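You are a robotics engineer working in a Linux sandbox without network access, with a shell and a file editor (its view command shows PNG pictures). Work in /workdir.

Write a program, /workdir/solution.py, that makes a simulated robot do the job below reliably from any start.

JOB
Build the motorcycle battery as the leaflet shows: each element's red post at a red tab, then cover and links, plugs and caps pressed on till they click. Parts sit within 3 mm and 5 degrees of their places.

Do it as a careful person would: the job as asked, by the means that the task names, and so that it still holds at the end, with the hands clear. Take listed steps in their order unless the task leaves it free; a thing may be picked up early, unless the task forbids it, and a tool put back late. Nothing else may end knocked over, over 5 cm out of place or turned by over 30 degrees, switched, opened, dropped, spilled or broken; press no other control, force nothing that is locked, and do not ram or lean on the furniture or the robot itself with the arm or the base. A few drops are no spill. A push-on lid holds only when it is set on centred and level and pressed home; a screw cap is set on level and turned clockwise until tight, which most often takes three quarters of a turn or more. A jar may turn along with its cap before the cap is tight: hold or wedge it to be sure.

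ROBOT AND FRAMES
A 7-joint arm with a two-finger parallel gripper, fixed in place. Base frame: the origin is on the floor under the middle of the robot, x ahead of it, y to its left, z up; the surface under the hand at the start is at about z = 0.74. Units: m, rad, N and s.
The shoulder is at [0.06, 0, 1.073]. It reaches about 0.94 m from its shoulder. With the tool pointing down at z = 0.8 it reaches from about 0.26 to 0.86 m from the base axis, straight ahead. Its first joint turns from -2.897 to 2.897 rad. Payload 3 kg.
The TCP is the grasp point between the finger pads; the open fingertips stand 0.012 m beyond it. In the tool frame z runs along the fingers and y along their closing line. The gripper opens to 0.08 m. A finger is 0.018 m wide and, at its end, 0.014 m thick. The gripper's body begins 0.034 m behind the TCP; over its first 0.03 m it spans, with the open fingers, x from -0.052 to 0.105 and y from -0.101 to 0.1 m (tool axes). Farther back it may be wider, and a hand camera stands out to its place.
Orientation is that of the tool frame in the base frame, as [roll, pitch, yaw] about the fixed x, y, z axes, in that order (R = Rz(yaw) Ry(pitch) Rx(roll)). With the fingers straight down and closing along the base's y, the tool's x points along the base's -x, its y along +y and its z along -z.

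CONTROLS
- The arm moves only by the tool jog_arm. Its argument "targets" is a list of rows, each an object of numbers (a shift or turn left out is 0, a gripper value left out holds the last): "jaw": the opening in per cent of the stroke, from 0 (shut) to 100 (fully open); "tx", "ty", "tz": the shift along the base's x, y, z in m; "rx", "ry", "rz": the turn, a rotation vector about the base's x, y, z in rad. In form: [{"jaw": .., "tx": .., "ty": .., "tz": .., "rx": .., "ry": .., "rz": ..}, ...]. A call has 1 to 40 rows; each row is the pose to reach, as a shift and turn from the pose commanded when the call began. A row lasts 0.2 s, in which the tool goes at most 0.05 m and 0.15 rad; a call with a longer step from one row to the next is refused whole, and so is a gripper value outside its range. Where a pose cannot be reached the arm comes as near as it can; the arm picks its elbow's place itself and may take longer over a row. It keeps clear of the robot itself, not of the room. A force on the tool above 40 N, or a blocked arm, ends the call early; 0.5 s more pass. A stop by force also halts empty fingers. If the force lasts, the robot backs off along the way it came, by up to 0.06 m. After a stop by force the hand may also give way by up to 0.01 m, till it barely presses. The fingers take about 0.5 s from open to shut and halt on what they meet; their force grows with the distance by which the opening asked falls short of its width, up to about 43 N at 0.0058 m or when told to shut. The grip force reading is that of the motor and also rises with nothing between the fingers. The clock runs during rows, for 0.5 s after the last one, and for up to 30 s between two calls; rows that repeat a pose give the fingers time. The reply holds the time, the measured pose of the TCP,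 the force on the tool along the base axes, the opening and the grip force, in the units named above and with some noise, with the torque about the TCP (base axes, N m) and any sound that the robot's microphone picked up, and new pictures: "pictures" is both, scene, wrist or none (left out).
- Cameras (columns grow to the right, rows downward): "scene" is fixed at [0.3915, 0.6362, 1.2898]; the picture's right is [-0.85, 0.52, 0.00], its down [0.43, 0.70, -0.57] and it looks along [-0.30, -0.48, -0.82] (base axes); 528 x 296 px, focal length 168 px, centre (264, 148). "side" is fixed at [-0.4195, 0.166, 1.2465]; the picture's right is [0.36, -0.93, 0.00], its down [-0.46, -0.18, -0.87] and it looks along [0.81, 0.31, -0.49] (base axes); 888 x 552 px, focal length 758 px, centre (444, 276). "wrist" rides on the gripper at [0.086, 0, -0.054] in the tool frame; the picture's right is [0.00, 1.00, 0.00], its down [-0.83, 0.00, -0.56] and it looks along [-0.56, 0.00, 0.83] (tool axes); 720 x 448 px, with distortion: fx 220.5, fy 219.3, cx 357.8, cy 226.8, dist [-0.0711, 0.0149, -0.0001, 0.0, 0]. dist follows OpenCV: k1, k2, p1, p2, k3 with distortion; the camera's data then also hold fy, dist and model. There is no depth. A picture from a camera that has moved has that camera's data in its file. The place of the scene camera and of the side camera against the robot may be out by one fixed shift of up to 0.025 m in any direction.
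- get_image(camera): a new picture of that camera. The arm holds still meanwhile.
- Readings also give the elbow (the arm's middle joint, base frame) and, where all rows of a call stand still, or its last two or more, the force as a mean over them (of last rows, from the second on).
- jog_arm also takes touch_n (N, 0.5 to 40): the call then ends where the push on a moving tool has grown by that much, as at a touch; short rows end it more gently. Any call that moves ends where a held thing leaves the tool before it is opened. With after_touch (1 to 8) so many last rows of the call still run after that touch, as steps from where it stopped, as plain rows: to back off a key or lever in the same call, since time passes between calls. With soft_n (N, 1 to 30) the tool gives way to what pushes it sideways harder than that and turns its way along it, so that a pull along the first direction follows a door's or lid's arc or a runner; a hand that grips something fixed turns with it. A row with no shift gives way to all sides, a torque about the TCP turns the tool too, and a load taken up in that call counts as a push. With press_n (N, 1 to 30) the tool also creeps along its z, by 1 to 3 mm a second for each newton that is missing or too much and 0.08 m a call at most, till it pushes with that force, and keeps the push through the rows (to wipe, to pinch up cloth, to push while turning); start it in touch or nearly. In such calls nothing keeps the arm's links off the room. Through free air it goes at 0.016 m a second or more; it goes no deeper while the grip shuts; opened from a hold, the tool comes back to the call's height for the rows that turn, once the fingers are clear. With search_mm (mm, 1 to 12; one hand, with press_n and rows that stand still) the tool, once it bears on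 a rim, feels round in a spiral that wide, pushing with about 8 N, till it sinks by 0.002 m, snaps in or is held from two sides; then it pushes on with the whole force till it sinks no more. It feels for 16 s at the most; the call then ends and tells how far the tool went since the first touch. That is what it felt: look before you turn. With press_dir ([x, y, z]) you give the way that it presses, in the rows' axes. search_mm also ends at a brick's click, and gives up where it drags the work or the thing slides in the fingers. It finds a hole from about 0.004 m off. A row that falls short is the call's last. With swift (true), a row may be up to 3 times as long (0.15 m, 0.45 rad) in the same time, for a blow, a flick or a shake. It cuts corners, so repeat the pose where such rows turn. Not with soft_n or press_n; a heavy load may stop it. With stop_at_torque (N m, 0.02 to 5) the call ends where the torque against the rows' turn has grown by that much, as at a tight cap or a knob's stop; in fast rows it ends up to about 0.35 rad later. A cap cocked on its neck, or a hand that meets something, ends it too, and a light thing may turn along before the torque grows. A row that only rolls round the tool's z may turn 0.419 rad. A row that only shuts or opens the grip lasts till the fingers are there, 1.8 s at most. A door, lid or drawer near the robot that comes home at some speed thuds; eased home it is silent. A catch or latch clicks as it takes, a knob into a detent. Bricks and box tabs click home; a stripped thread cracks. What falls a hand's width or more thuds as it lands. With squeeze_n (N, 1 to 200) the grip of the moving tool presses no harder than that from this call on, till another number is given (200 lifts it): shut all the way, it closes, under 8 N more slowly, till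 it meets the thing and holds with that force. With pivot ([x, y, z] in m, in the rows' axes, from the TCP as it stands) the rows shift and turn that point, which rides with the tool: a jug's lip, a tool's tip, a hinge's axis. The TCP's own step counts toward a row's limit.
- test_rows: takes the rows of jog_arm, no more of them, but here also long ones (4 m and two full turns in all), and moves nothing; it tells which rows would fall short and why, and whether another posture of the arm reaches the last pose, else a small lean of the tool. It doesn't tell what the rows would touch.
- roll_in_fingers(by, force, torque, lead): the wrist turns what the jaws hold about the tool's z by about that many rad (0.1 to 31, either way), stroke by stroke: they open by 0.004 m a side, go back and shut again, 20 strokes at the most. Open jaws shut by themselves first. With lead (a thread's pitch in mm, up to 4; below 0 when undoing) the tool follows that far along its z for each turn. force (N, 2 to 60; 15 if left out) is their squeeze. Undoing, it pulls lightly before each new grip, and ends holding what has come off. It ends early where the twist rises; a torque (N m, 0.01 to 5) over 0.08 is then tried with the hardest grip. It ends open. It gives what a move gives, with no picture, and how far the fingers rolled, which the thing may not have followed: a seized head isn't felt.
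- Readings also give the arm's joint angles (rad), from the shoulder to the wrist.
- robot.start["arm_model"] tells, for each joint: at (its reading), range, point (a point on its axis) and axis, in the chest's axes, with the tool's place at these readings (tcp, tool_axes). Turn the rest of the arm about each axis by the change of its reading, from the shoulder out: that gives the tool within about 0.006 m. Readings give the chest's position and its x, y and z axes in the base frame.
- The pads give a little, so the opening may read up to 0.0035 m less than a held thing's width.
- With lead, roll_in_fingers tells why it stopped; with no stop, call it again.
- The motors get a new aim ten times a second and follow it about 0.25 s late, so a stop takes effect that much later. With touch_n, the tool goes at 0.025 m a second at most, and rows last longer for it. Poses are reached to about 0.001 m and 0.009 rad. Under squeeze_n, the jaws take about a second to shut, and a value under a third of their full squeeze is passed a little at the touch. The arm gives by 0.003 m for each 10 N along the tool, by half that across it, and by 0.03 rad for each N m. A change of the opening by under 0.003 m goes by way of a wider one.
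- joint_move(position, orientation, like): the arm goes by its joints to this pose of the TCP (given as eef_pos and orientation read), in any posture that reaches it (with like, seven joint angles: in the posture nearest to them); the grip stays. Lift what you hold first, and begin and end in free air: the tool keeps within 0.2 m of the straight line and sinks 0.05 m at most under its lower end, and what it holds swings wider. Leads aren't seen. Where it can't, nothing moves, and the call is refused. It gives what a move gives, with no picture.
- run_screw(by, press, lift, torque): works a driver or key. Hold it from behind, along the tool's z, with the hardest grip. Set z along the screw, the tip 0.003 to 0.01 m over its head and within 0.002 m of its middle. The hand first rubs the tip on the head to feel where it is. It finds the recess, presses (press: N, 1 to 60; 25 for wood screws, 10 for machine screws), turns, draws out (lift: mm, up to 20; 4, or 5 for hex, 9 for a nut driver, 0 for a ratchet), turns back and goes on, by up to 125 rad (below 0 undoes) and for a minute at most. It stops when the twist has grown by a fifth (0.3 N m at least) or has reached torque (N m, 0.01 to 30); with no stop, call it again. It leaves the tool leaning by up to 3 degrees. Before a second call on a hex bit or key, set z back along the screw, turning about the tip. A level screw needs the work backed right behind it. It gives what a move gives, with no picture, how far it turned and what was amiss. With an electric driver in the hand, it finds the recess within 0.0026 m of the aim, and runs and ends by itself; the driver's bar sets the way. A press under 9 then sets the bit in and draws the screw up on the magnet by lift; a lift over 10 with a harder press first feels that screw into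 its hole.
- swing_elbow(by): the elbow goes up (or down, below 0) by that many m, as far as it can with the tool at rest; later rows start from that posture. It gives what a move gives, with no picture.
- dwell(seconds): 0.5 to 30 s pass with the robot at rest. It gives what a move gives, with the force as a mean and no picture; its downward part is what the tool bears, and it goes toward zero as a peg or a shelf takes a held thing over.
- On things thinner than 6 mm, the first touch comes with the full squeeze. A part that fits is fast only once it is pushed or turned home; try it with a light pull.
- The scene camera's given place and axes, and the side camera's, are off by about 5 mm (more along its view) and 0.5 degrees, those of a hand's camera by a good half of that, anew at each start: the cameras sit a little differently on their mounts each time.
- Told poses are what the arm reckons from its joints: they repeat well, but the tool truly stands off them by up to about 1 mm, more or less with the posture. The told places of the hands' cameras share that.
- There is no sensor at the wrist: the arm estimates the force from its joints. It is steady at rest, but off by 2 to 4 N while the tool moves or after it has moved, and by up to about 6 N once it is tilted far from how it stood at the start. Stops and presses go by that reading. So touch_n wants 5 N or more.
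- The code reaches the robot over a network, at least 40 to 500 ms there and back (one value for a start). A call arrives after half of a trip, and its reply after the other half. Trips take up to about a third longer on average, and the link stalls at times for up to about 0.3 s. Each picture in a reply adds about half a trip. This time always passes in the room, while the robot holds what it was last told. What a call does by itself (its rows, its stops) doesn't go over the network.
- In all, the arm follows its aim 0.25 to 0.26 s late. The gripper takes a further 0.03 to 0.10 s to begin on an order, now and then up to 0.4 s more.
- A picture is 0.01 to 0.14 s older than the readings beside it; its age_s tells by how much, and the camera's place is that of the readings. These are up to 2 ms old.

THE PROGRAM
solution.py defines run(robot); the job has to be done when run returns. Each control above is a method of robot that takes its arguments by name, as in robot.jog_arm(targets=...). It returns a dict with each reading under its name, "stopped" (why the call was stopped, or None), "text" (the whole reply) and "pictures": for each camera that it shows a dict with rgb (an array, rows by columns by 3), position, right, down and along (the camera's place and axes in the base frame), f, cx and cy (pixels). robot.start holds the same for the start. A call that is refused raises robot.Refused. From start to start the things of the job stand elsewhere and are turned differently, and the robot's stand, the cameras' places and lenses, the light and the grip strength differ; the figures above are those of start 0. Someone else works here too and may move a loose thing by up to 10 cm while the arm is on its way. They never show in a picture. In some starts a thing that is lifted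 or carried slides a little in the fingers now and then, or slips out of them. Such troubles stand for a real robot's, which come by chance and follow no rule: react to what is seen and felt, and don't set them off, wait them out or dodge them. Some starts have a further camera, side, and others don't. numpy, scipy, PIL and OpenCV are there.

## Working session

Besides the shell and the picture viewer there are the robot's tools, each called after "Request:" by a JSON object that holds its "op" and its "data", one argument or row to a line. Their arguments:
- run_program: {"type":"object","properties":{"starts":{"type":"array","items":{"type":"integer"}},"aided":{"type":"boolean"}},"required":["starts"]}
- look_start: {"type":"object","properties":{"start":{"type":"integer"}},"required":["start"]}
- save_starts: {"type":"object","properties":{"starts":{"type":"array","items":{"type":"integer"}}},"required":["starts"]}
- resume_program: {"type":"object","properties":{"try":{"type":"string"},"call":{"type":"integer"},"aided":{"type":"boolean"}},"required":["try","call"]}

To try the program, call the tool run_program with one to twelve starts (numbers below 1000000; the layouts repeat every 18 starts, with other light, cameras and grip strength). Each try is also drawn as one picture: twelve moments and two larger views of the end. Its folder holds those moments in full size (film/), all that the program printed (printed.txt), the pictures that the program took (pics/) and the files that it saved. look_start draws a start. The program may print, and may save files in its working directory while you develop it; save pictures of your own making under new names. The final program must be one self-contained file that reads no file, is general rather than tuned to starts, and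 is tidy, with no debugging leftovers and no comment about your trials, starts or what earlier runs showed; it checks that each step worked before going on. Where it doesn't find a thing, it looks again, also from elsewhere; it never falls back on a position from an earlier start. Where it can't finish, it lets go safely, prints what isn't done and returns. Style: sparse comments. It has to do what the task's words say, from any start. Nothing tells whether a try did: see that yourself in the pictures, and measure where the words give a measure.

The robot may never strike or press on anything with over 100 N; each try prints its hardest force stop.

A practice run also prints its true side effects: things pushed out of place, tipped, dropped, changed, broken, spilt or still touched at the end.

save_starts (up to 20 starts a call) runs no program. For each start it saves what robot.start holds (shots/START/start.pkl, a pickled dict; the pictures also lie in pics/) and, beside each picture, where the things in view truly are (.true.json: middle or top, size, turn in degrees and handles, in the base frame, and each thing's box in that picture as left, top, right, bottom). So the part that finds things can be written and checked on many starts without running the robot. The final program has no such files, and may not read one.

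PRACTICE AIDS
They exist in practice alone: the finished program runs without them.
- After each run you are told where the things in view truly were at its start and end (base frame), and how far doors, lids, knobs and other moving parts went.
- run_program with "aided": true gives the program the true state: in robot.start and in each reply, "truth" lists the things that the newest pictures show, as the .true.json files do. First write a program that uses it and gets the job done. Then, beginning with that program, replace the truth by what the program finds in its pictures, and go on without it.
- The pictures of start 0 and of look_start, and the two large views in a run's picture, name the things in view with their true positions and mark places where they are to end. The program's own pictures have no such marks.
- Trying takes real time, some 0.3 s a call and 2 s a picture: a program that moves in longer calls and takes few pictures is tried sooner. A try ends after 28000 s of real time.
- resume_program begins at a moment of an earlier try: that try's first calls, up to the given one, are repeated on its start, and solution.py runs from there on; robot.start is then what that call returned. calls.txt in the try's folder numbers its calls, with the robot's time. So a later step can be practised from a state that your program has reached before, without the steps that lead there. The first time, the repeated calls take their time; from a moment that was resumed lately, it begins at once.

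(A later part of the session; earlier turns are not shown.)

```bash
cd /workdir && sed -n 900,1320p solution.py
```

```text
        return xs[yellow.argmax()] if yellow.max() > 50 else np.inf

    def find_fixture(self, views, shape, xs, ys, yaws):
        poses = np.repeat([self.bench @ turn("z", yaw) for yaw in yaws], len(xs) * len(ys), 0)
        poses[:, :3, 3] = np.tile(carry(self.bench, grid(xs, ys, [0]) * MM), (len(yaws), 1))
        guess = sweep(views, shape, poses, self.fixtures)
        T, support, _ = fit(views, shape, guess, (8, 8, 0, 0, 0, 2), self.fixtures, (6, 4, 2.5, 2))
        if support < 0.3:
            return None
        self.fixtures.append((shape, T))
        return T

    def bodies(self, but=()):
        return self.fixtures + [thing.body for thing in self.loose + self.built if thing not in but]

    def blockers(self, but=None):
        """All bodies but the small parts on the table."""
        things = self.built + [thing for thing in self.loose if thing.perched or not thing.kind.cue]
        return self.fixtures + [thing.body for thing in things if thing is not but]

    def over_case(self, point, margin=10):
        return CASE.clearance(carry(inverse(self.case), point[None]) * [1, 1, 0])[0] < margin * MM

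    def of_kind(self, kind):
        return [thing for thing in self.loose if thing.kind is kind]

    def on_bench(self, points, beyond=0):
        x, y, _ = np.moveaxis(carry(inverse(self.bench), points) / MM, -1, 0)
        return (x > -430 - beyond) & (x < 540) & (y > self.front_edge + 4 - beyond) & (y < 400)

    def observe(self, view, held=()):
        """Bring the loose parts up to date with what the view shows."""
        self.follow_large(view, list(held))
        self.loose = [thing for thing in self.loose if not thing.perched or self.follow_edges(view, thing) is not False]
        for kind in SMALL_KINDS:
            self.follow_small(view, kind, self.blockers() + list(held))

    def follow_large(self, view, held):
        for thing in self.of_kind(ELEMENT) + self.of_kind(COVER):
            if np.linalg.norm(thing.middle - view.eye) < SIGHT_RANGE:
                # One picture tells little of how far off a fallen part is.
                ray = unit(thing.middle - thing.views[0].eye) * MM if thing.views and tilt_of(thing.pose) > 4 else 0 * UP
                guesses = [pose(ray * depth) @ thing.pose for depth in (range(-15, 20, 5) if ray.any() else [0])]
                T, support, count = fit_large(view, thing.kind, guesses, self.blockers(thing) + held, (4, 2.5, 1.5))
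                if count > 100 and support > 0.6:
                    thing.pose, thing.views = T, [view]
                    self.note_pocket(thing)
                elif count > 80 and support < 0.5:
                    self.loose.remove(thing)
        for kind, guesses, needed in self.large_guesses(view, held):
            T, support, count = fit_large(view, kind, guesses, self.blockers() + held, (8, 6, 4, 2.5, 1.5))
            new = Thing(kind, T, [view])
            known = [old for old in self.loose + self.built if old.kind is kind]
            if support > needed and count > 120 and all(np.linalg.norm(new.middle - old.middle) > 20 * MM for old in known):
                self.loose = [t for t in self.loose if kind.shape.clearance(carry(inverse(T), t.middle)) > 3 * MM] + [new]
                self.note_pocket(new)

    def note_pocket(self, thing):
        """An element that stands level, just above the table, shows where a pocket of the rack is."""
        T = thing.pose
        if thing.kind is ELEMENT and T[2, 2] > 0.9999 and abs(T[2, 3] - TABLE - 5 * MM) < MM:
            others = [(shape, P) for shape, P in self.fixtures if shape is not POCKET or distance(T, P) > 30 * MM]
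            self.fixtures = others + [(POCKET, T)]

    def missing(self, kind):
        return kind.count > sum(thing.kind is kind for thing in self.loose + self.built)

    def large_guesses(self, view, held):
        """Poses of the cover and of elements that would account for red and blue patches not yet explained."""
        def unexplained(pixels, height):
            spots = view.on_level(pixels, TABLE + height * MM)
            spots = spots[self.on_bench(spots, 50) & (np.linalg.norm(spots - view.eye, axis=1) < SIGHT_RANGE + 0.15)]
            return spots[~view.hidden(spots, self.blockers() + held, 5 * MM)]

        for height in (15, 35, RIM + 20) if self.upset else [15]:
            for red, blue in itertools.product(*(unexplained(view.blobs(cue, 20), height) for cue in ("red", "blue"))):
                if self.missing(COVER) and abs(np.linalg.norm(blue - red) - 165 * MM) < 10 * MM:
                    yield COVER, [pose((red + blue) / 2) @ turn("z", bearing(blue - red)) @ shift(0, POST, -15)], 0.55
        for pixel in view.blobs("red", 120)[:, None]:
            for strap in unexplained(pixel, 97) if self.missing(ELEMENT) else ():
                yaws = bearing(self.bench[:3, 0]) + np.arange(4) * 90
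                yield ELEMENT, [pose(strap) @ turn("z", yaw) @ shift(0, POST, -92) for yaw in yaws], 0.65
        if not (self.upset and self.missing(ELEMENT)):
            return
        red = [(RED_TABS, self.case)] + [(RED_POST, thing.pose) if thing.kind is ELEMENT else thing.body
                                         for thing in self.loose + self.built if thing.kind in (ELEMENT, COVER, RED_CAP)]
        for pixel in view.blobs("red", 40, but=red + held):
            levels = [10, 40] if len(unexplained(pixel[None], 40)) else []
            if any(self.over_case(view.on_level(pixel, TABLE + height * MM), 40) for height in (130, 170, 210)):
                levels += [RIM - 40, RIM + 5]
            if levels and self.missing(ELEMENT):
                yield ELEMENT, fallen_guesses(view, pixel, levels), 0.62

    def colour_mask(self, view, cue, blockers):
        """1 where the view shows the colour on the table, -1 where it doesn't, 0 where it can't tell."""
        height, beyond = (0, 0) if cue == "grey" else (STRIP_TOP + 3, 30)
        if height not in view.masks:
            view.masks[height] = table_in_sight(view, blockers, height, lambda points: self.on_bench(points, beyond) & (
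                np.linalg.norm(points - view.eye, axis=1) < SIGHT_RANGE + 0.05))
        mask = np.where(view.coloured(cue), 1, -1).astype(np.float32) * view.masks[height]
        if cue == "yellow":
            pixels = np.argwhere(mask > 0)
            x = carry(inverse(self.bench), view.on_level(pixels[:, ::-1], TABLE))[:, 0] / MM
            mask[tuple(pixels[np.abs(x - self.tape) < 11].T)] = 0
        if cue == "grey":
            mask[(mask < 0) & (cv2.dilate(view.coloured("yellow").astype(np.uint8), np.ones((5, 5))) > 0)] = -0.3
        return mask

    def follow_small(self, view, kind, blockers):
        mask = view.masks[kind.cue] = self.colour_mask(view, kind.cue, blockers)
        known, seen = [thing for thing in self.of_kind(kind) if not thing.perched], []
        left = mask.copy()
        patches = cv2.morphologyEx((mask > 0).astype(np.uint8), cv2.MORPH_CLOSE, np.ones((5, 5)))
        _, labels, stats, _ = cv2.connectedComponentsWithStats(patches)
        for label in np.flatnonzero(stats[:, cv2.CC_STAT_AREA] >= 50)[1:]:
            for _ in range(6):
                pixels = np.argwhere((labels == label) & (left > 0))[:, ::-1]
                thing = self.recognise(view, kind, left, pixels, blockers) if len(pixels) >= 50 else None
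                if thing is None or any(np.linalg.norm(thing.middle - other.middle) < 15 * MM for other in seen):
                    break
                seen.append(thing)
                template, low = view.silhouette(*thing.body, bores=False)
                left[window(np.abs(template), -low, view.size) > 0] = 0
        for thing in known:
            replaced = any(np.linalg.norm(thing.middle - new.middle) < 15 * MM for new in seen)
            if replaced or not self.follow_edges(view, thing) and self.match(view, *thing.body, left) < -0.4:
                self.loose.remove(thing)
        self.loose = [old for old in self.loose
                      if old.perched or not old.kind.cue or not any(old.overlaps(new) for new in seen)] + seen

    def match(self, view, shape, T, mask, slack=0):
        """From 1, where the view shows just this silhouette, through 0, where it can't tell, to -1."""
        if not view.inside(view.project(carry(T, shape.middle))):
            return 0.0
        template, low = view.silhouette(shape, T)
        scores = likeness(window(mask, low - slack, np.array(template.shape[::-1]) + 2 * slack), template)
        return np.max(scores - 0.012 * np.hypot(*np.indices(scores.shape) - slack))

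    def best_rest(self, view, kind, rests, mask, pixel, slack):
        """The rest pose and place, within slack pixels of one pixel, whose silhouette fits the mask best."""
        middle = kind.shape.middle
        height = TABLE + carry(rests[0], middle)[2]
        spot = pose(np.r_[view.on_level(pixel, height)[:2], TABLE])
        best = -np.inf, None, None
        for rest in rests:
            template, low = view.silhouette(kind.shape, spot @ rest)
            scores = likeness(window(mask, low - slack, np.array(template.shape[::-1]) + 2 * slack), template)
            if scores.max() > best[0]:
                best = scores.max(), rest, pixel + np.unravel_index(scores.argmax(), scores.shape)[::-1] - slack
        score, rest, pixel = best
        return score, pose(np.r_[view.on_level(pixel, height)[:2], TABLE]) @ rest, pixel

    def recognise(self, view, kind, mask, pixels, blockers):
        """The part that accounts best for some of the pixels of a patch, if there is one."""
        own = np.minimum(mask, 0)
        own[pixels[:, 1], pixels[:, 0]] = 1
        slack = np.ptp(pixels, axis=0) // 2 + 2
        pixel = (pixels.min(0) + pixels.max(0)) / 2
        if slack.max() > 100:
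            return None
        score, T, pixel = self.best_rest(view, kind, kind.rests[0][::2], own, pixel, slack)
        if score < 0.05 or np.linalg.norm(T[:3, 3] - view.eye) > SIGHT_RANGE:
            return None
        guesses = [self.best_rest(view, kind, rests, own, pixel, 12)[1] for rests in kind.rests]
        # Seen along its length, a lying part looks much the same from either end.
        reverse = [rest for rest in kind.rests[2] if rest[:3, 2] @ guesses[2][:3, 2] < -0.9]
        guesses.append(self.best_rest(view, kind, reverse, own, pixel, 12)[1])
        if kind is PLUG:
            guesses[:2] = [hole for hole in self.holes if distance(hole, guesses[0]) < 15 * MM] or guesses[:2]
        nearby = [thing for thing in self.of_kind(kind) if not thing.perched and distance(thing.pose, T) < 35 * MM]
        earlier = list(dict.fromkeys(old for thing in nearby for old in thing.views))
        options = []
        for guess in guesses:
            yaw = 8 if abs(guess[2, 2]) < 0.5 or kind is LINK else 0
            T, support, _ = fit([view], kind.shape, guess, (2, 2, 0, 0, 0, yaw), blockers, (3, 2, 1.5))
            scores = [self.match(old, kind.shape, T, old.masks[kind.cue], 8) for old in earlier]
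            score = self.match(view, kind.shape, T, view.masks[kind.cue])
            merit = score + 0.5 * support + (np.mean(np.maximum(scores, 0)) if scores else 0) + 0.1 * (T[2, 2] > 0.5)
            if score > 0.2 and support > kind.needed and score + support - kind.needed > 0.5:
                options.append((merit, T, [old for old, s in zip(earlier, scores) if s > 0.3]))
        if not options:
            return None
        _, T, views = max(options, key=lambda option: option[0])
        return Thing(kind, end_for_end([view], kind, T, blockers), views[:2] + views[2:][-1:] + [view])

    # ------------------------------------------------------------ small parts that have fallen onto something

    def clearance(self, points):
        gaps = [shape.clearance(carry(inverse(T), points)) for shape, T in self.bodies()]
        return np.min(gaps + [points[..., 2] - TABLE], 0)

    def strange_colour(self, view, kind):
        """Where the view shows a kind's colour and no known thing accounts for it."""
        known = [thing.body for thing in self.loose + self.built if thing.kind is kind]
        known += [(shape, T) for shape, T in self.fixtures if shape in (LEAFLET, NEXT_STATION)]
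        if kind is RED_CAP:
            known += [(RED_TABS, self.case)]
        if kind in (RED_CAP, LINK):
            known += [(POST_TIP, thing.pose @ shift(y=POST if kind is LINK else -POST))
                      for thing in self.built if thing.kind is ELEMENT]
        if kind in (RED_CAP, BLUE_CAP):
            known += [(TERMINAL_MARK, self.cover.pose @ shift(CELLS[0 if kind is RED_CAP else -1]))]
        mask = view.coloured("bright grey" if kind is LINK else kind.cue)
        pixels = np.argwhere(mask)
        points = view.on_level(pixels[:, ::-1], TABLE)
        on_cover = view.hidden(points, [self.cover.body], 2 * MM)
        explained = view.hidden(points, known, 1.2 * MM) | ~self.on_bench(points, 10) & ~on_cover
        if kind is PLUG:
            explained |= np.abs(carry(inverse(self.bench), points)[:, 0] / MM - self.tape) < 11
        if kind is LINK:
            neutral = [(shape, T) for shape, T in self.fixtures if shape in (NEST, STRIP)]
            on_case, on_neutral = (view.hidden(points, bodies, 2 * MM) for bodies in ([(CASE, self.case)], neutral))
            explained |= (on_cover | on_neutral) & ~view.coloured("lead")[tuple(pixels.T)] | on_case & ~on_cover
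        mask[tuple(pixels[explained].T)] = False
        return mask

    def strange_spots(self, view, kind):
        """Where the view shows patches of a kind's colour that nothing known accounts for, the largest first."""
        patches = cv2.morphologyEx(self.strange_colour(view, kind).astype(np.uint8), cv2.MORPH_OPEN, np.ones((4, 4)))
        _, _, stats, middles = cv2.connectedComponentsWithStats(cv2.morphologyEx(patches, cv2.MORPH_CLOSE, np.ones((9, 9))))
        spots = []
        for area, pixel in zip(stats[1:, cv2.CC_STAT_AREA], middles[1:]):
            ray = view.on_level(pixel, TABLE + np.arange(150, 0, -3)[:, None] * MM)
            spot = ray[np.argmax(self.clearance(ray) < 12 * MM)]
            reach = np.linalg.norm(spot - view.eye)
            area *= (reach / view.focal[0] / MM) ** 2
            if area > 120 and reach < SIGHT_RANGE and self.on_bench(spot, -5):
                spots.append((area, spot))
        return [spot for _, spot in sorted(spots, key=lambda patch: -patch[0])]

    def search_pose(self, kind, views, spot):
        """The pose, in any attitude, at which a part near a spot fits the edges in several views best."""
        shape = kind.shape
        others = [thing.body for thing in self.loose + self.built if thing.kind.cue and np.linalg.norm(thing.middle - spot) < 0.1]
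        maps = [edge_maps(view, kind.cue, others) for view in views]
        gaps = self.clearance(spot + grid(*[range(-60, 61, 3)] * 3) * MM).reshape(41, 41, 41) / MM

        def edges(x, offsets, blur):
            turns = leaning(x)[:, :3, :3]
            return sum(edge_score(view, images, shape, spot, turns, offsets, blur) for view, images in zip(views, maps))

        def score(x, coarseness):
            cells = (carry(leaning(x), kind.filling) / MM + x[:, None, 3:] + 60) / 3
            sunk = np.minimum(map_coordinates(gaps, np.moveaxis(cells, -1, 0), order=1) + 1, 0).mean(1)
            return edges(x, x[:, None, 3:], 0.8 + 1.5 * coarseness)[:, 0] + 3 * sunk - np.sum((x[:, 3:] / 35) ** 2, 1)

        turns = grid(*[np.linspace(-3.1, 3.1, 23)] * 2, np.arange(11 if kind is LINK else 1) * np.pi / 11)
        turns, offsets = turns[np.linalg.norm(turns[:, :2], axis=1) < 3.15], grid(*[range(-24, 25, 4)] * 3)
        off_rest = np.abs(self.clearance(spot + offsets * MM) - 11 * MM)
        offsets = offsets[off_rest < off_rest.min() + 7 * MM]
        scores = edges(turns, offsets[None], 2.1)
        x = np.r_[np.c_[turns, offsets[scores.argmax(1)]], np.c_[turns[scores.argmax(0)], offsets]]
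        x = evolve(x, score, [0.15, 0.15, 0.15, 2, 2, 2])
        guesses = [pose(spot + offset * MM) @ T @ pose(-shape.middle) for T, offset in zip(leaning(x), x[:, 3:])]
        fits = [fit(views, shape, T, (2, 2, 2, 8, 8, 8), self.bodies(), (3, 2, 1.5)) for T in guesses]
        return max(fits, key=lambda result: result[1] * min(result[2], 200))

    def examine(self, kind, views, spot):
        """Take note of the part that several views show near a spot."""
        before = self.loose
        self.loose = [thing for thing in before if thing.kind is not kind or np.linalg.norm(thing.middle - spot) > 22 * MM]
        T, support, count = self.search_pose(kind, views, spot)
        if support < 0.6 or count < 60:
            self.loose = before
            return
        rests = [pose(np.r_[carry(T, kind.shape.middle)[:2], TABLE]) @ rest for group in kind.rests for rest in group]
        on_table = any(distance(rest, T) < 3 * MM and rest[:3, 2] @ T[:3, 2] > 0.985 for rest in rests)
        self.loose.append(Thing(kind, end_for_end(views, kind, T, self.bodies()), views, not on_table))

    def follow_edges(self, view, thing):
        """Find a known small part again by its edges alone: True, False, or None if the view can't tell."""
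        if np.linalg.norm(thing.middle - view.eye) > 0.25:
            return None
        spread = (1, 1, 0.5, 2, 2, 2) if thing.perched else (1.5, 1.5, 0, 0, 0, 3)
        T, support, count = fit([view], *thing.body, spread, self.blockers(thing))
        if count > 30 and support > thing.kind.needed + (-0.05 if thing.perched else 0.15):
            thing.pose, thing.views = T, [view]
            return True
        return False if count > 50 and support < thing.kind.needed - 0.15 else None

    def doubtful_spots(self, kind, around):
        """Where parts near a place were seen toppled, or so close to other things that they may be lying on them."""
        things = [thing for thing in self.of_kind(kind) if np.linalg.norm((thing.middle - around)[:2]) < 70 * MM]
        return [thing.middle for thing in things if not thing.perched and (kind is LINK and tilt_of(thing.pose) > 10 or any(
            shape.clearance(carry(inverse(T), thing.middle[None]))[0] < 25 * MM for shape, T in self.blockers()))]


# ---------------------------------------------------------------- the arm

SHOULDER = np.array([0.06, 0.0, 1.073])
MIDDLE_ROLL = 45


def tool_pose(reply):
    return pose(reply["eef_pos"], Rotation.from_euler("xyz", reply["orientation"]).as_rotvec())


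def attitude(T):
    """A tool pose as position, lean and heading; the heading lies within the range of the last joint."""
    lean = unit(np.cross(-UP, T[:3, 2])) * np.arccos(np.clip(-T[2, 2], -1, 1))
    middle = bearing(T[:3, 3] - SHOULDER) + MIDDLE_ROLL
    heading = (bearing((pose(rotvec=-lean) @ T)[:3, 0]) - middle) % 360 - 180 + middle
    return np.r_[T[:3, 3], lean, np.radians(heading)]


def between(A, B, stride=40 * MM, swing=0.13):
    """Tool poses from A (left out) to B, with a short first and last step."""
    a, b = attitude(A), attitude(B)
    length = max(np.linalg.norm(b[:3] - a[:3]) / stride, (np.linalg.norm(b[3:6] - a[3:6]) + abs(b[6] - a[6])) / swing)
    steps = np.r_[0.5, np.ones(max(0, int(np.ceil(length)) - 1)), 0.5] if length > 0.5 else np.ones(1)
    ways = a + np.outer(np.cumsum(steps) / steps.sum(), b - a)
    return [pose(way[:3], way[3:6]) @ pointing(np.degrees(way[6])) for way in ways]


class Arm:
    def __init__(self, robot):
        self.robot, self.clicked = robot, 0
        self.note(robot.start)

    def note(self, reply):
        self.reply, self.pose, self.width = reply, tool_pose(reply), reply["width"]
        self.clicked += self.heard("snap") - self.heard("pop")

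    def rows(self, poses):
        rows, turned = [], np.zeros(3)
        for T in poses:
            short = rotvec(T @ inverse(self.pose))
            turned = min(short, short - 2 * np.pi * unit(short), key=lambda way: np.linalg.norm(way - turned))
            move = np.r_[T[:3, 3] - self.pose[:3, 3], turned]
            rows.append(dict(zip(("tx", "ty", "tz", "rx", "ry", "rz"), move.tolist())))
        return rows

    def call(self, control, **arguments):
        try:
            return control(**arguments)
        except self.robot.Refused as refusal:
            raise Trouble(f"a call was refused: {refusal}") from refusal

    def send(self, poses, opening=None, **options):
        jaw = {} if opening is None else {"jaw": float(np.clip(100 * opening / WIDE_OPEN, 0, 100))}
        self.note(self.call(self.robot.jog_arm, targets=[{**row, **jaw} for row in self.rows(poses)], **options))

    def move(self, *goals, stride=40 * MM, opening=None, look=False):
        """Go through free air by way of the goals, resting a moment at each."""
        for _ in range(25):
            start = self.pose
            legs = [between(A, B, stride) + [B] for A, B in zip((start, *goals), goals)]
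            poses = list(itertools.takewhile(lambda T: angle_between(start, T) < 160, itertools.chain(*legs)))[:40]
            ends = np.cumsum([len(leg) for leg in legs])
            self.send(poses, opening, **({"pictures": "wrist"} if look and len(poses) == ends[-1] else {}))
            if self.reply["stopped"]:
                raise Trouble(self.reply["stopped"])
            misses = [distance(T, self.pose) / MM + 2 * angle_between(T, self.pose) for T in poses]
            goals = goals[np.sum(ends <= (len(poses) if misses[-1] < 14 else np.argmin(misses))):]
            if not goals:
                return
            # At the end of a joint, the arm may get further with each call, as it shifts its elbow.
            if distance(start, self.pose) < 2 * MM and angle_between(start, self.pose) < 2:
                break
        raise FellShort("the arm fell short")

    def settle(self, goal, opening=None):
        """Go straight across and then straight down to a pose close by, to within a fraction of a mm."""
        self.move(pose(UP * max(0, self.pose[2, 3] - goal[2, 3])) @ goal, goal, stride=20 * MM, opening=opening)
        for _ in range(2):
            if np.linalg.norm((self.pose - goal)[:2, 3]) > 0.6 * MM or angle_between(self.pose, goal) > 0.7:
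                self.move(goal)

    def lower(self, depth, force, stride, up=UP):
        """Go down until a touch; tells whether there was one."""
        floor = self.pose[2, 3] - depth
        while self.pose[2, 3] > floor + stride:
            left = self.pose[2, 3] - floor
            drops = np.minimum(stride * np.arange(1, 1 + min(40, int(np.ceil(left / stride)))), left)
            self.send([pose(-up * drop) @ self.pose for drop in drops], touch_n=force)
            if self.reply["stopped"] or drops[-1] == left:
                break
        return bool(self.reply["stopped"])

    def grip(self, opening, **options):
        self.send([self.pose] * 3, opening, **options)

    def is_tangled(self):
        """Whether the upper arm or the forearm has drifted toward the end of its roll."""
        joints = self.reply["joint angles"]
        return abs(joints[2]) > 1.6 or abs(joints[4]) > 2.0

    def rise_to(self, z):
        if self.pose[2, 3] < z - 2 * MM:
            self.move(pose(UP * (z - self.pose[2, 3])) @ self.pose)

    def untangle(self):
        """Go up, and by the joints into a plain posture."""
        try:
            self.rise_to(TABLE + 0.38)
        except FellShort:
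            if self.pose[2, 3] < TABLE + 0.25:
                raise
        azimuth = np.clip(bearing(self.pose[:3, 3] - SHOULDER), -160, 160)
        home = pose(SHOULDER) @ turn("z", azimuth) @ shift(500, 0, 80) @ pointing(MIDDLE_ROLL)
        self.note(self.call(self.robot.joint_move, position=home[:3, 3].tolist(),
                            orientation=Rotation.from_matrix(home[:3, :3]).as_euler("xyz").tolist(),
                            like=np.radians([azimuth, 0, 0, 113, 0, 66, -MIDDLE_ROLL]).tolist()))

    def heard(self, sound):
        return str(self.reply.get("heard", "")).count(sound)

    def can_reach(self, *goals):
        poses, last = [], self.pose
        for goal in goals:
            poses, last = poses + between(last, goal, 0.2, 0.7), goal
        return "every row is in reach" in self.call(self.robot.test_rows, targets=self.rows(poses))["text"]


# ---------------------------------------------------------------- choosing grasps

MARGINS = np.array([1.5, 3, 5, 8, 12]) * MM
CROWDING = (np.inf, 2, 1, 0.6, 0.3)
REGRASP_COST, LAST_RESORT = 6, 45
ARM_RADIUS = 0.055
```

```bash
cd /workdir && sed -n 1320,1660p solution.py
```

```text
def posture(tools):
    """About where the arm is for each tool pose: the middles of balls that fill its wrist and forearm, the wrist's
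    own first, and how far the last joint is from its middle."""
    x, y, z, tcp = np.moveaxis(tools[:, :3], -1, 0)
    flange = tcp - 0.2064 * z
    forearm = unit(unit((flange - SHOULDER) * [1, 1, 0]) - 0.4 * UP)
    offset = unit(forearm - z * np.sum(forearm * z, 1, keepdims=True))
    roll = np.degrees(np.arctan2(-np.sum(offset * y, 1), -np.sum(offset * x, 1)))
    wrist, left = flange - 0.088 * offset, np.cross(offset, z)
    balls = [wrist - back * forearm + aside * left for back, aside in ((0, 0), (0, 0.085), (0.08, 0.07), (0.2, 0))]
    return np.stack(balls + [flange, flange + 0.035 * left], 1), (roll - MIDDLE_ROLL + 180) % 360 - 180


def righting(fallen, tool, slip, share):
    """The poses of a fallen element and of the tool on its posts, a share of the way to where the element is upright.

    The pads bear little torque, so the element is kept on its foot. The posts work out of the fingers as they turn in
    them, so the tool turns along, but for the slip (degrees).
    """
    foot = carry(fallen, ELEMENT.shape.corners[0][:4])
    hinge = pose(foot[foot[:, 2] < foot[:, 2].min() + 3 * MM].mean(0))
    swing = unit(np.cross(fallen[:3, 2], UP)) * np.radians(tilt_of(fallen))
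    element = hinge @ pose(rotvec=share * swing) @ inverse(hinge) @ fallen
    return element, element @ shift(z=101 - 3 * share) @ turn("y", share * slip) @ shift(z=-101) @ inverse(fallen) @ tool


class Terrain:
    """Height maps of the bench, grown sideways by each of the margins. A pose that clears them can rise straight up."""

    LOW, SIZE = np.array([-650, -520]), np.array([1400, 970])

    def __init__(self, world, *but):
        self.world, self.back = world, inverse(world.bench)
        self.heights = np.zeros((len(MARGINS), *self.SIZE), np.float32)
        for heights, margin in zip(self.heights, MARGINS):
            heights[:, :int(world.front_edge - margin / MM - self.LOW[1])] = -0.1
        for shape, T in world.bodies(but):
            for (normals, offsets, _), corners in zip(shape.solids, shape.corners):
                self.add(self.back @ T, normals, offsets, corners)
        coarse = self.heights[0].reshape(self.SIZE[0] // 10, 10, -1).max(1).reshape(self.SIZE[0] // 10, -1, 10).max(2)
        ball = ARM_RADIUS ** 2 - np.sum((grid(range(-5, 6), range(-5, 6)) * 10 * MM) ** 2, 1).reshape(11, 11)
        self.under_arm = grey_dilation(coarse, footprint=ball > 0, structure=np.sqrt(np.abs(ball)))

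    def add(self, T, normals, offsets, corners):
        normals = normals @ T[:3, :3].T
        offsets = offsets + normals @ T[:3, 3]
        corners = carry(T, corners)[:, :2] / MM - self.LOW
        x0, y0 = np.clip(corners.min(0) - 17, 0, self.SIZE - 1).astype(int)
        x1, y1 = np.clip(corners.max(0) + 19, 1, self.SIZE).astype(int)
        cells = (grid(range(x0, x1), range(y0, y1)) + self.LOW) * MM
        rise = np.where(np.abs(normals[:, 2]) < 1e-3, 1e-3, normals[:, 2])[:, None]
        planes = ((offsets[:, None] - normals[:, :2] @ cells.T) / rise).astype(np.float32)
        up = rise[:, 0] > 0
        for heights, margin in zip(self.heights, MARGINS):
            grown = planes + (margin * np.linalg.norm(normals[:, :2], axis=1, keepdims=True) / rise).astype(np.float32)
            top = grown[up].min(0)
            top = np.where(top >= grown[~up].max(0), top, -1).reshape(x1 - x0, y1 - y0)
            np.maximum(heights[x0:x1, y0:y1], top, out=heights[x0:x1, y0:y1])

    def locate(self, placed):
        """The map cells under points of the bench frame."""
        return [np.clip(placed[..., i] / MM + (0.5 - int(self.LOW[i])), 0, self.SIZE[i] - 1).astype(np.int32)
                for i in (0, 1)]

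    def gaps(self, poses, points, levels):
        """For each of the height maps, how far points that ride with each pose are above it."""
        placed = carry((self.back @ poses).astype(np.float32), points.astype(np.float32))
        x, y = self.locate(placed)
        cells = x * int(self.SIZE[1]) + y
        return (placed[..., 2] - heights.take(cells) for heights in levels)

    def headroom(self, tools):
        """How far the wrist and forearm stay above everything."""
        balls = carry(self.back, posture(tools)[0])
        x, y = self.locate(balls)
        return np.min(balls[..., 2] - self.under_arm[x // 10, y // 10], 1)

    def crowding(self, tools, shut, opened):
        """A cost for how near the hand and arm come to things; infinite where they would touch."""
        points, tips = hand_points(shut, opened)
        headroom = self.headroom(tools)
        cost = np.where(headroom > 8 * MM, (np.maximum(35 * MM - headroom, 0) / (12 * MM)) ** 2, np.inf)
        for gap, margin, penalty in zip(self.gaps(tools, points, self.heights), MARGINS, CROWDING):
            cost[np.any(gap < np.where(tips, 0.7 * MM, margin + 2 * MM).astype(np.float32), 1)] += penalty
        return cost

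    def lift(self, tools, load, unseen=0.0):
        """How far each tool pose has to rise for the arm, the open hand and its load to pass well over everything,
        and over things that aren't seen yet, up to a height."""
        tools, points = np.array(tools), np.vstack([hand_points(0, WIDE_OPEN)[0], load])
        heights = np.maximum(self.heights[-1], unseen)
        if unseen and self.world.upset and self.world.cover:
            x, y = -self.LOW
            heights[x - 125:x + 125, y - 75:y + 75] = 170 * MM
        gap, = self.gaps(tools, points, [heights])
        return np.maximum(10 * MM - gap.min(1), 35 * MM - self.headroom(tools))

    def buries(self, thing):
        """Whether something lies on the thing."""
        points = thing.kind.shape.points
        points = points[carry(thing.pose, points)[:, 2] > max(thing.middle[2], TABLE + 22 * MM)]
        return np.sum(next(self.gaps(thing.pose[None], points, self.heights[:1])) < -12 * MM) > 20

    def is_bare(self, x, y, radius):
        x0, y0 = np.array([x, y]).astype(int) - radius - self.LOW
        return self.heights[0, x0:x0 + 2 * radius, y0:y0 + 2 * radius].max() <= 0


@dataclass
class Move:
    """One step of a part toward its seat; pick and place are tool poses.

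    The way is "seat", "stopover" (to be grasped anew), "righting" (of a fallen element), "haul" (drawn along under
    the fingertips) or "pinch" (taken anyhow, to get it into the open).
    """
    cost: float
    way: str
    thing: Thing
    width: float
    pick: np.ndarray
    place: np.ndarray
    slip: float = 0.0


class Planner:
    def __init__(self, world, arm):
        self.world, self.arm = world, arm
        self.unreachable, self.failed = [], []

    def strain(self, tools):
        """A cost for how near the arm comes to its limits, infinite beyond them, and for poses that have failed."""
        balls, roll = posture(tools)
        wrist = balls[:, 0] - SHOULDER
        stretch, beside = np.linalg.norm(wrist, axis=1), np.linalg.norm(wrist[:, :2], axis=1)
        cost = (np.maximum(stretch - 0.66, 0) / 0.03) ** 2 + (roll / 150) ** 4 + (np.maximum(0.3 - beside, 0) / 0.05) ** 2
        cost[(stretch > 0.714) | (beside < 0.2) | (np.abs(roll) > 155)] = np.inf
        for poses, degrees, radius, penalty in ((self.unreachable, 9, 12, np.inf), (self.failed, 18, 25, 2)):
            for T in poses:
                alike = np.sum(tools[:, :3, :3] * T[:3, :3], (1, 2)) > 1 + 2 * np.cos(np.radians(degrees))
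                cost[alike & (np.linalg.norm(tools[:, :3, 3] - T[:3, 3], axis=1) < radius * MM)] += penalty
        return cost

    def confirm(self, tool):
        """Ask the robot whether it reaches a pose from above, and remember if it doesn't."""
        if self.arm.can_reach(shift(z=80) @ tool, tool):
            return True
        self.unreachable.append(tool)
        return False

    def effort(self, tools, terrain, shut, opened):
        cost = (np.degrees(np.arccos(np.clip(-tools[:, 2, 2], -1, 1))) / 22) ** 2 + self.strain(tools)
        usable = np.isfinite(cost)
        if usable.any():
            cost[usable] += terrain.crowding(tools[usable], shut, opened)
        return cost

    def options(self, kind, T, terrain, opening, wanted=True, steepest=56, stay=False, tip=np.eye(4)):
        """For each grasp, the best tool pose on a part at T and its cost."""
        grasps, widths, _ = kind.grasps
        tools = (T @ np.array([turn("z", spin) for spin in kind.spins]) @ tip)[None] @ grasps[:, None]
        level = np.abs(tools[..., 2, 1]) < (0.09 if kind.cue else 0.6)
        usable = (-tools[..., 2, 2] > np.cos(np.radians(steepest))) & level & np.reshape(wanted, (-1, 1))
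        cost = np.full(usable.shape, np.inf)
        for width in set(widths):
            chosen = usable & (widths == width)[:, None]
            cost[chosen] = self.effort(tools[chosen], terrain, width, width + opening)
        if stay:
            cost += 0.1 * (3 - np.sum(tools[..., :3, :3] * self.arm.pose[:3, :3], (-2, -1)))
        best = np.arange(len(cost)), cost.argmin(1)
        return cost[best], tools[best]

    def bare_spots(self, terrain, inset):
        """A few free places on the table, at a distance from its front edge."""
        y = self.world.front_edge + inset
        bare = [x for x in range(-360, 400, 20) if terrain.is_bare(x, y, 38)]
        return [self.world.bench @ shift(x, y) for x in bare[::max(1, len(bare) // 5)]]

    def detours(self, things, terrains, seating):
        """For each small part, the best move to a stopover from which a new grasp gets it further."""
        kind, everything = things[0].kind, Terrain(self.world)
        grasps, widths, holding = kind.grasps
        upright, lying = kind.rests[0][::4], kind.rests[2][::2]
        leavings, retaking = [], []
        # By the table's edge the hand can lean further, but a part may roll off.
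        for inset, rests in ((30, upright), (55, upright), (80, upright), (140, upright), (80, lying)):
            risk = (max(0, 90 - inset) / 25) ** 2
            for spot, rest in itertools.product(self.bare_spots(everything, inset), rests):
                level, tools = self.options(kind, spot @ rest, everything, OPEN_TO_TAKE)
                leavings.append((level + risk, tools))
                for tip in kind.tips if rests is upright else ():
                    cost, tools = self.options(kind, spot @ rest, everything, OPEN_TO_TAKE, tip=tip)
                    leavings.append((cost + risk + 1, tools))
                retaking += [level] * (len(leavings) - len(retaking))
        if not leavings:
            return
        leaving, retaking = np.array([cost for cost, _ in leavings]) + holding + REGRASP_COST, np.array(retaking)
        rest_of_way = holding + seating
        for _ in range(3):
            onward = np.min(retaking + rest_of_way, 1, keepdims=True)
            rest_of_way = np.minimum(rest_of_way, np.min(leaving + onward, 0))
        for thing, terrain in zip(things, terrains):
            taking, picks = self.options(kind, thing.pose, terrain, OPEN_TO_TAKE, stay=True)
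            total = taking + leaving + onward
            s, g = np.unravel_index(total.argmin(), total.shape)
            yield Move(total[s, g], "stopover", thing, widths[g], picks[g], leavings[s][1][g])

    def rightings(self, thing, terrain):
        """Moves that stand a fallen element up. One that leans goes first, before it loses what it leans on."""
        grasps, widths, holding = ELEMENT.grasps
        angles = np.degrees(np.arctan2(grasps[:, 0, 2], -grasps[:, 2, 2]))
        taking, picks = self.options(ELEMENT, thing.pose, terrain, OPEN_TO_TAKE)
        total = taking + holding + 25 * terrain.buries(thing) + (-15 if tilt_of(thing.pose) < 60 else 0)
        for g in np.flatnonzero(np.isfinite(total)):
            for slip in {angles[g] - np.clip(angles[g], -lean, lean) for lean in (0, 20, 35, 50)}:
                way = np.array([righting(thing.pose, picks[g], slip, share)[1] for share in (0.25, 0.5, 0.75, 1)])
                cost = total[g] + (slip / 15) ** 2 + self.effort(way, terrain, widths[g], widths[g]).mean()
                yield Move(cost, "righting", thing, widths[g], picks[g], way[-1], slip)

    def hauls(self, things, terrains, seating):
        """Moves that draw a large part to where it is easier to take; at a cost, it may push small parts ahead."""
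        for thing, terrain in zip(things, terrains):
            kind = thing.kind
            spots = [carry(thing.pose, point * MM) for point, normal in kind.flats if (thing.pose[2, :3] @ normal) > 0.9]
            presses = np.array([pose(spot) @ pointing(heading, tilt) @ shift(-9 * np.sign(tilt), 0, -12) for spot in spots
                                for heading, tilt in grid(range(0, 360, 15), range(-40, 45, 5))]).reshape(-1, 4, 4)
            cost = self.effort(presses, terrain, 0, 0)
            if not np.isfinite(cost).any():
                continue
            press, inward = presses[cost.argmin()], unit((SHOULDER - thing.middle) * [1, 1, 0])
            skin, ridge = np.vstack([kind.shape.hull, kind.shape.points[::2]]), (2 if kind is COVER else 9) * MM
            small = [other for other in self.world.loose if other.kind.cue]
            slip = np.maximum(np.degrees(np.arccos(-kind.grasps[0][:, 2, 2])) - 40, 0)
            rest_of_way = kind.grasps[2] + (seating if kind is COVER else 8 + (slip / 15) ** 2)
            for ground, extra in ((terrain, 0), (Terrain(self.world, thing, *small), 18)):
                for swing in range(-75, 90, 15) if kind is COVER else range(-180, 180, 30):
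                    way = carry(turn("z", swing), inward)
                    steps = np.array([pose(way * far * MM) for far in range(10, 110, 10)])
                    gap = next(ground.gaps(steps @ thing.pose, skin, ground.heights[1:2])).min(1)
                    free = (gap > -ridge) & np.isfinite(self.effort(steps @ press, ground, 0, 0))
                    for step in steps[1:np.cumprod(free).sum()][::-3]:
                        taking = self.options(kind, step @ thing.pose, terrain, OPEN_TO_TAKE)[0]
                        onward = min(np.min(taking + rest_of_way), 70 - 100 * step[:3, 3] @ inward)
                        pushing = extra * (1 + 10 * np.linalg.norm(step[:3, 3]))
                        yield Move(onward + REGRASP_COST + pushing, "haul", thing, 0, press, step @ press)

    def pinches(self, things, terrains):
        """Moves that take a small part from any side, which turns it in the fingers, and put it on a bare spot."""
        spots = [spot for inset in (60, 140) for spot in self.bare_spots(Terrain(self.world), inset)]
        for thing, terrain in zip(things, terrains) if spots else ():
            hull = carry(thing.pose, thing.kind.shape.hull) - thing.middle
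            for heading in range(0, 360, 15):
                along, across, _ = carry(turn("z", -heading), hull).T
                width, reach = 4 * np.ceil(np.ptp(across) / MM / 4), np.ptp(along) / MM / 4
                base = pose(thing.middle + UP * hull[:, 2].min()) @ turn("z", heading)
                ways = grid((0, -reach, reach), np.arange(2, np.ptp(hull[:, 2]) / MM - 6, 3), range(-45, 50, 5))
                picks = np.array([base @ shift(x, 0, z + 9 * np.sin(np.radians(abs(tilt)))) @ pointing(0, tilt)
                                  @ shift(z=-12) for x, z, tilt in ways])
                cost = self.effort(picks, terrain, width, width + OPEN_TO_TAKE) + np.abs(ways[:, :2]) @ [0.4, 0.3]
                pick = picks[cost.argmin()]
                places = np.array([spot @ turn("z", yaw) @ inverse(base) @ pick
                                   for spot in spots for yaw in range(0, 360, 45)])
                leaving = self.effort(places, terrain, width, width + OPEN_TO_TAKE)
                yield Move(LAST_RESORT + cost.min() + leaving.min(), "pinch", thing, width, pick, places[leaving.argmin()])

    def cheapest(self, things, seat):
        """The best move toward the seat for any of the things."""
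        kind = things[0].kind
        _, widths, holding = kind.grasps
        in_the_way = [thing for thing in things if self.world.over_case(thing.middle)]
        seating, places = self.options(kind, seat, Terrain(self.world, *in_the_way), OPEN_TO_LEAVE, steepest=kind.lean)
        terrains = [Terrain(self.world, thing) for thing in things]
        moves = []
        for thing, terrain in zip(things, terrains):
            taking, picks = self.options(kind, thing.pose, terrain, OPEN_TO_TAKE, np.isfinite(seating), stay=True)
            total = taking + holding + seating
            g = total.argmin()
            if kind is ELEMENT and tilt_of(thing.pose) > 8:
                total[g] = np.inf
                moves += self.rightings(thing, terrain)
            moves.append(Move(total[g], "seat", thing, widths[g], picks[g], places[g]))
        if min(move.cost for move in moves) > seating.min() + REGRASP_COST + (14 if kind is ELEMENT else 3):
            moves += (self.detours if kind.cue else self.hauls)(things, terrains, seating)
        if min(move.cost for move in moves) > LAST_RESORT and np.isfinite(seating.min()) and kind.cue:
            moves += self.pinches(things, terrains)
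        return min(moves, key=lambda move: move.cost)

    def plan(self, things, seat):
        """The best move that the arm can reach, if there is one. What has fallen onto the battery goes first."""
        for group in ([thing for thing in things if self.world.over_case(thing.middle)], things):
            for _ in range(10 if group else 0):
                move = self.cheapest(group, seat)
                if not np.isfinite(move.cost):
                    break
                if self.confirm(move.pick) and self.confirm(move.place):
                    return move
        return None

    def free_pocket(self, grip):
        """A rest pose in the rack, or else on the table, for an element that has this pose in the hand."""
        world, terrain = self.world, Terrain(self.world)
        pockets = [T @ turn("z", yaw) for shape, T in world.fixtures if shape is POCKET for yaw in (0, 180)]
        spots = [world.bench @ shift(x, y) @ turn("z", yaw)
                 for x, y, yaw in grid(range(-380, 400, 30), range(-190, 170, 30), range(0, 360, 90))]
        rests, footprint = np.array(pockets + spots), grid(range(-12, 13, 6), range(-44, 45, 4), [0]) * MM
        on_table = np.arange(len(rests)) >= len(pockets)
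        tight, roomy = terrain.gaps(rests, footprint, terrain.heights[::4])
        free = np.abs(np.where(on_table[:, None], roomy, tight)).max(1) < MM
        cost = np.full(len(rests), np.inf)
        cost[free] = self.effort(rests[free] @ inverse(grip), terrain, 61, 73) + 8 * on_table[free]
        # The element hangs badly in the fingers while a leaning tool turns about.
        cost += [distance(T, self.arm.pose) / 0.1 + (angle_between(T @ inverse(grip), self.arm.pose) / 45) ** 2
                 for T in rests]
        if not np.isfinite(cost).any():
            raise Trouble("there is no place to stand the element")
        return rests[cost.argmin()]

    def vantage(self, point, mount, heading, slant):
        """A tool pose from which the camera sees a point from near above or aslant, about along a bench heading;
        None if there is none in reach."""
        terrain = Terrain(self.world)
        choices = grid(range(-180, 180, 15), (-25, -15, -5, 5, 15, 25))
        heading = heading + bearing(self.world.bench[:3, 0])
        behind = pose(-carry(mount, (0.17 if slant else 0.23) * UP))
        tools = np.array([pose(point) @ pointing(heading + swing, tilt) @ behind for swing, tilt in choices])
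        tools[:, 2, 3] += np.maximum(terrain.lift(tools, np.zeros((0, 3)), self.world.unmapped), 0)
        cost = self.strain(tools) + (choices[:, 0] / 45) ** 2 + ((choices[:, 1] - (15 if slant else -25)) / 30) ** 2
        if slant:
            sight_lines = point + np.linspace(0.2, 1, 17)[:, None, None] * ((tools @ mount)[:, :3, 3] - point)
            cost += 8 * np.any(self.world.clearance(sight_lines) < 3 * MM, 0)
        for tool in tools[np.argsort(cost)[:min(8, np.isfinite(cost).sum())]]:
            if self.arm.can_reach(tool):
                return tool
        return None


# ---------------------------------------------------------------- the job

@dataclass(eq=False)
class Seat:
```

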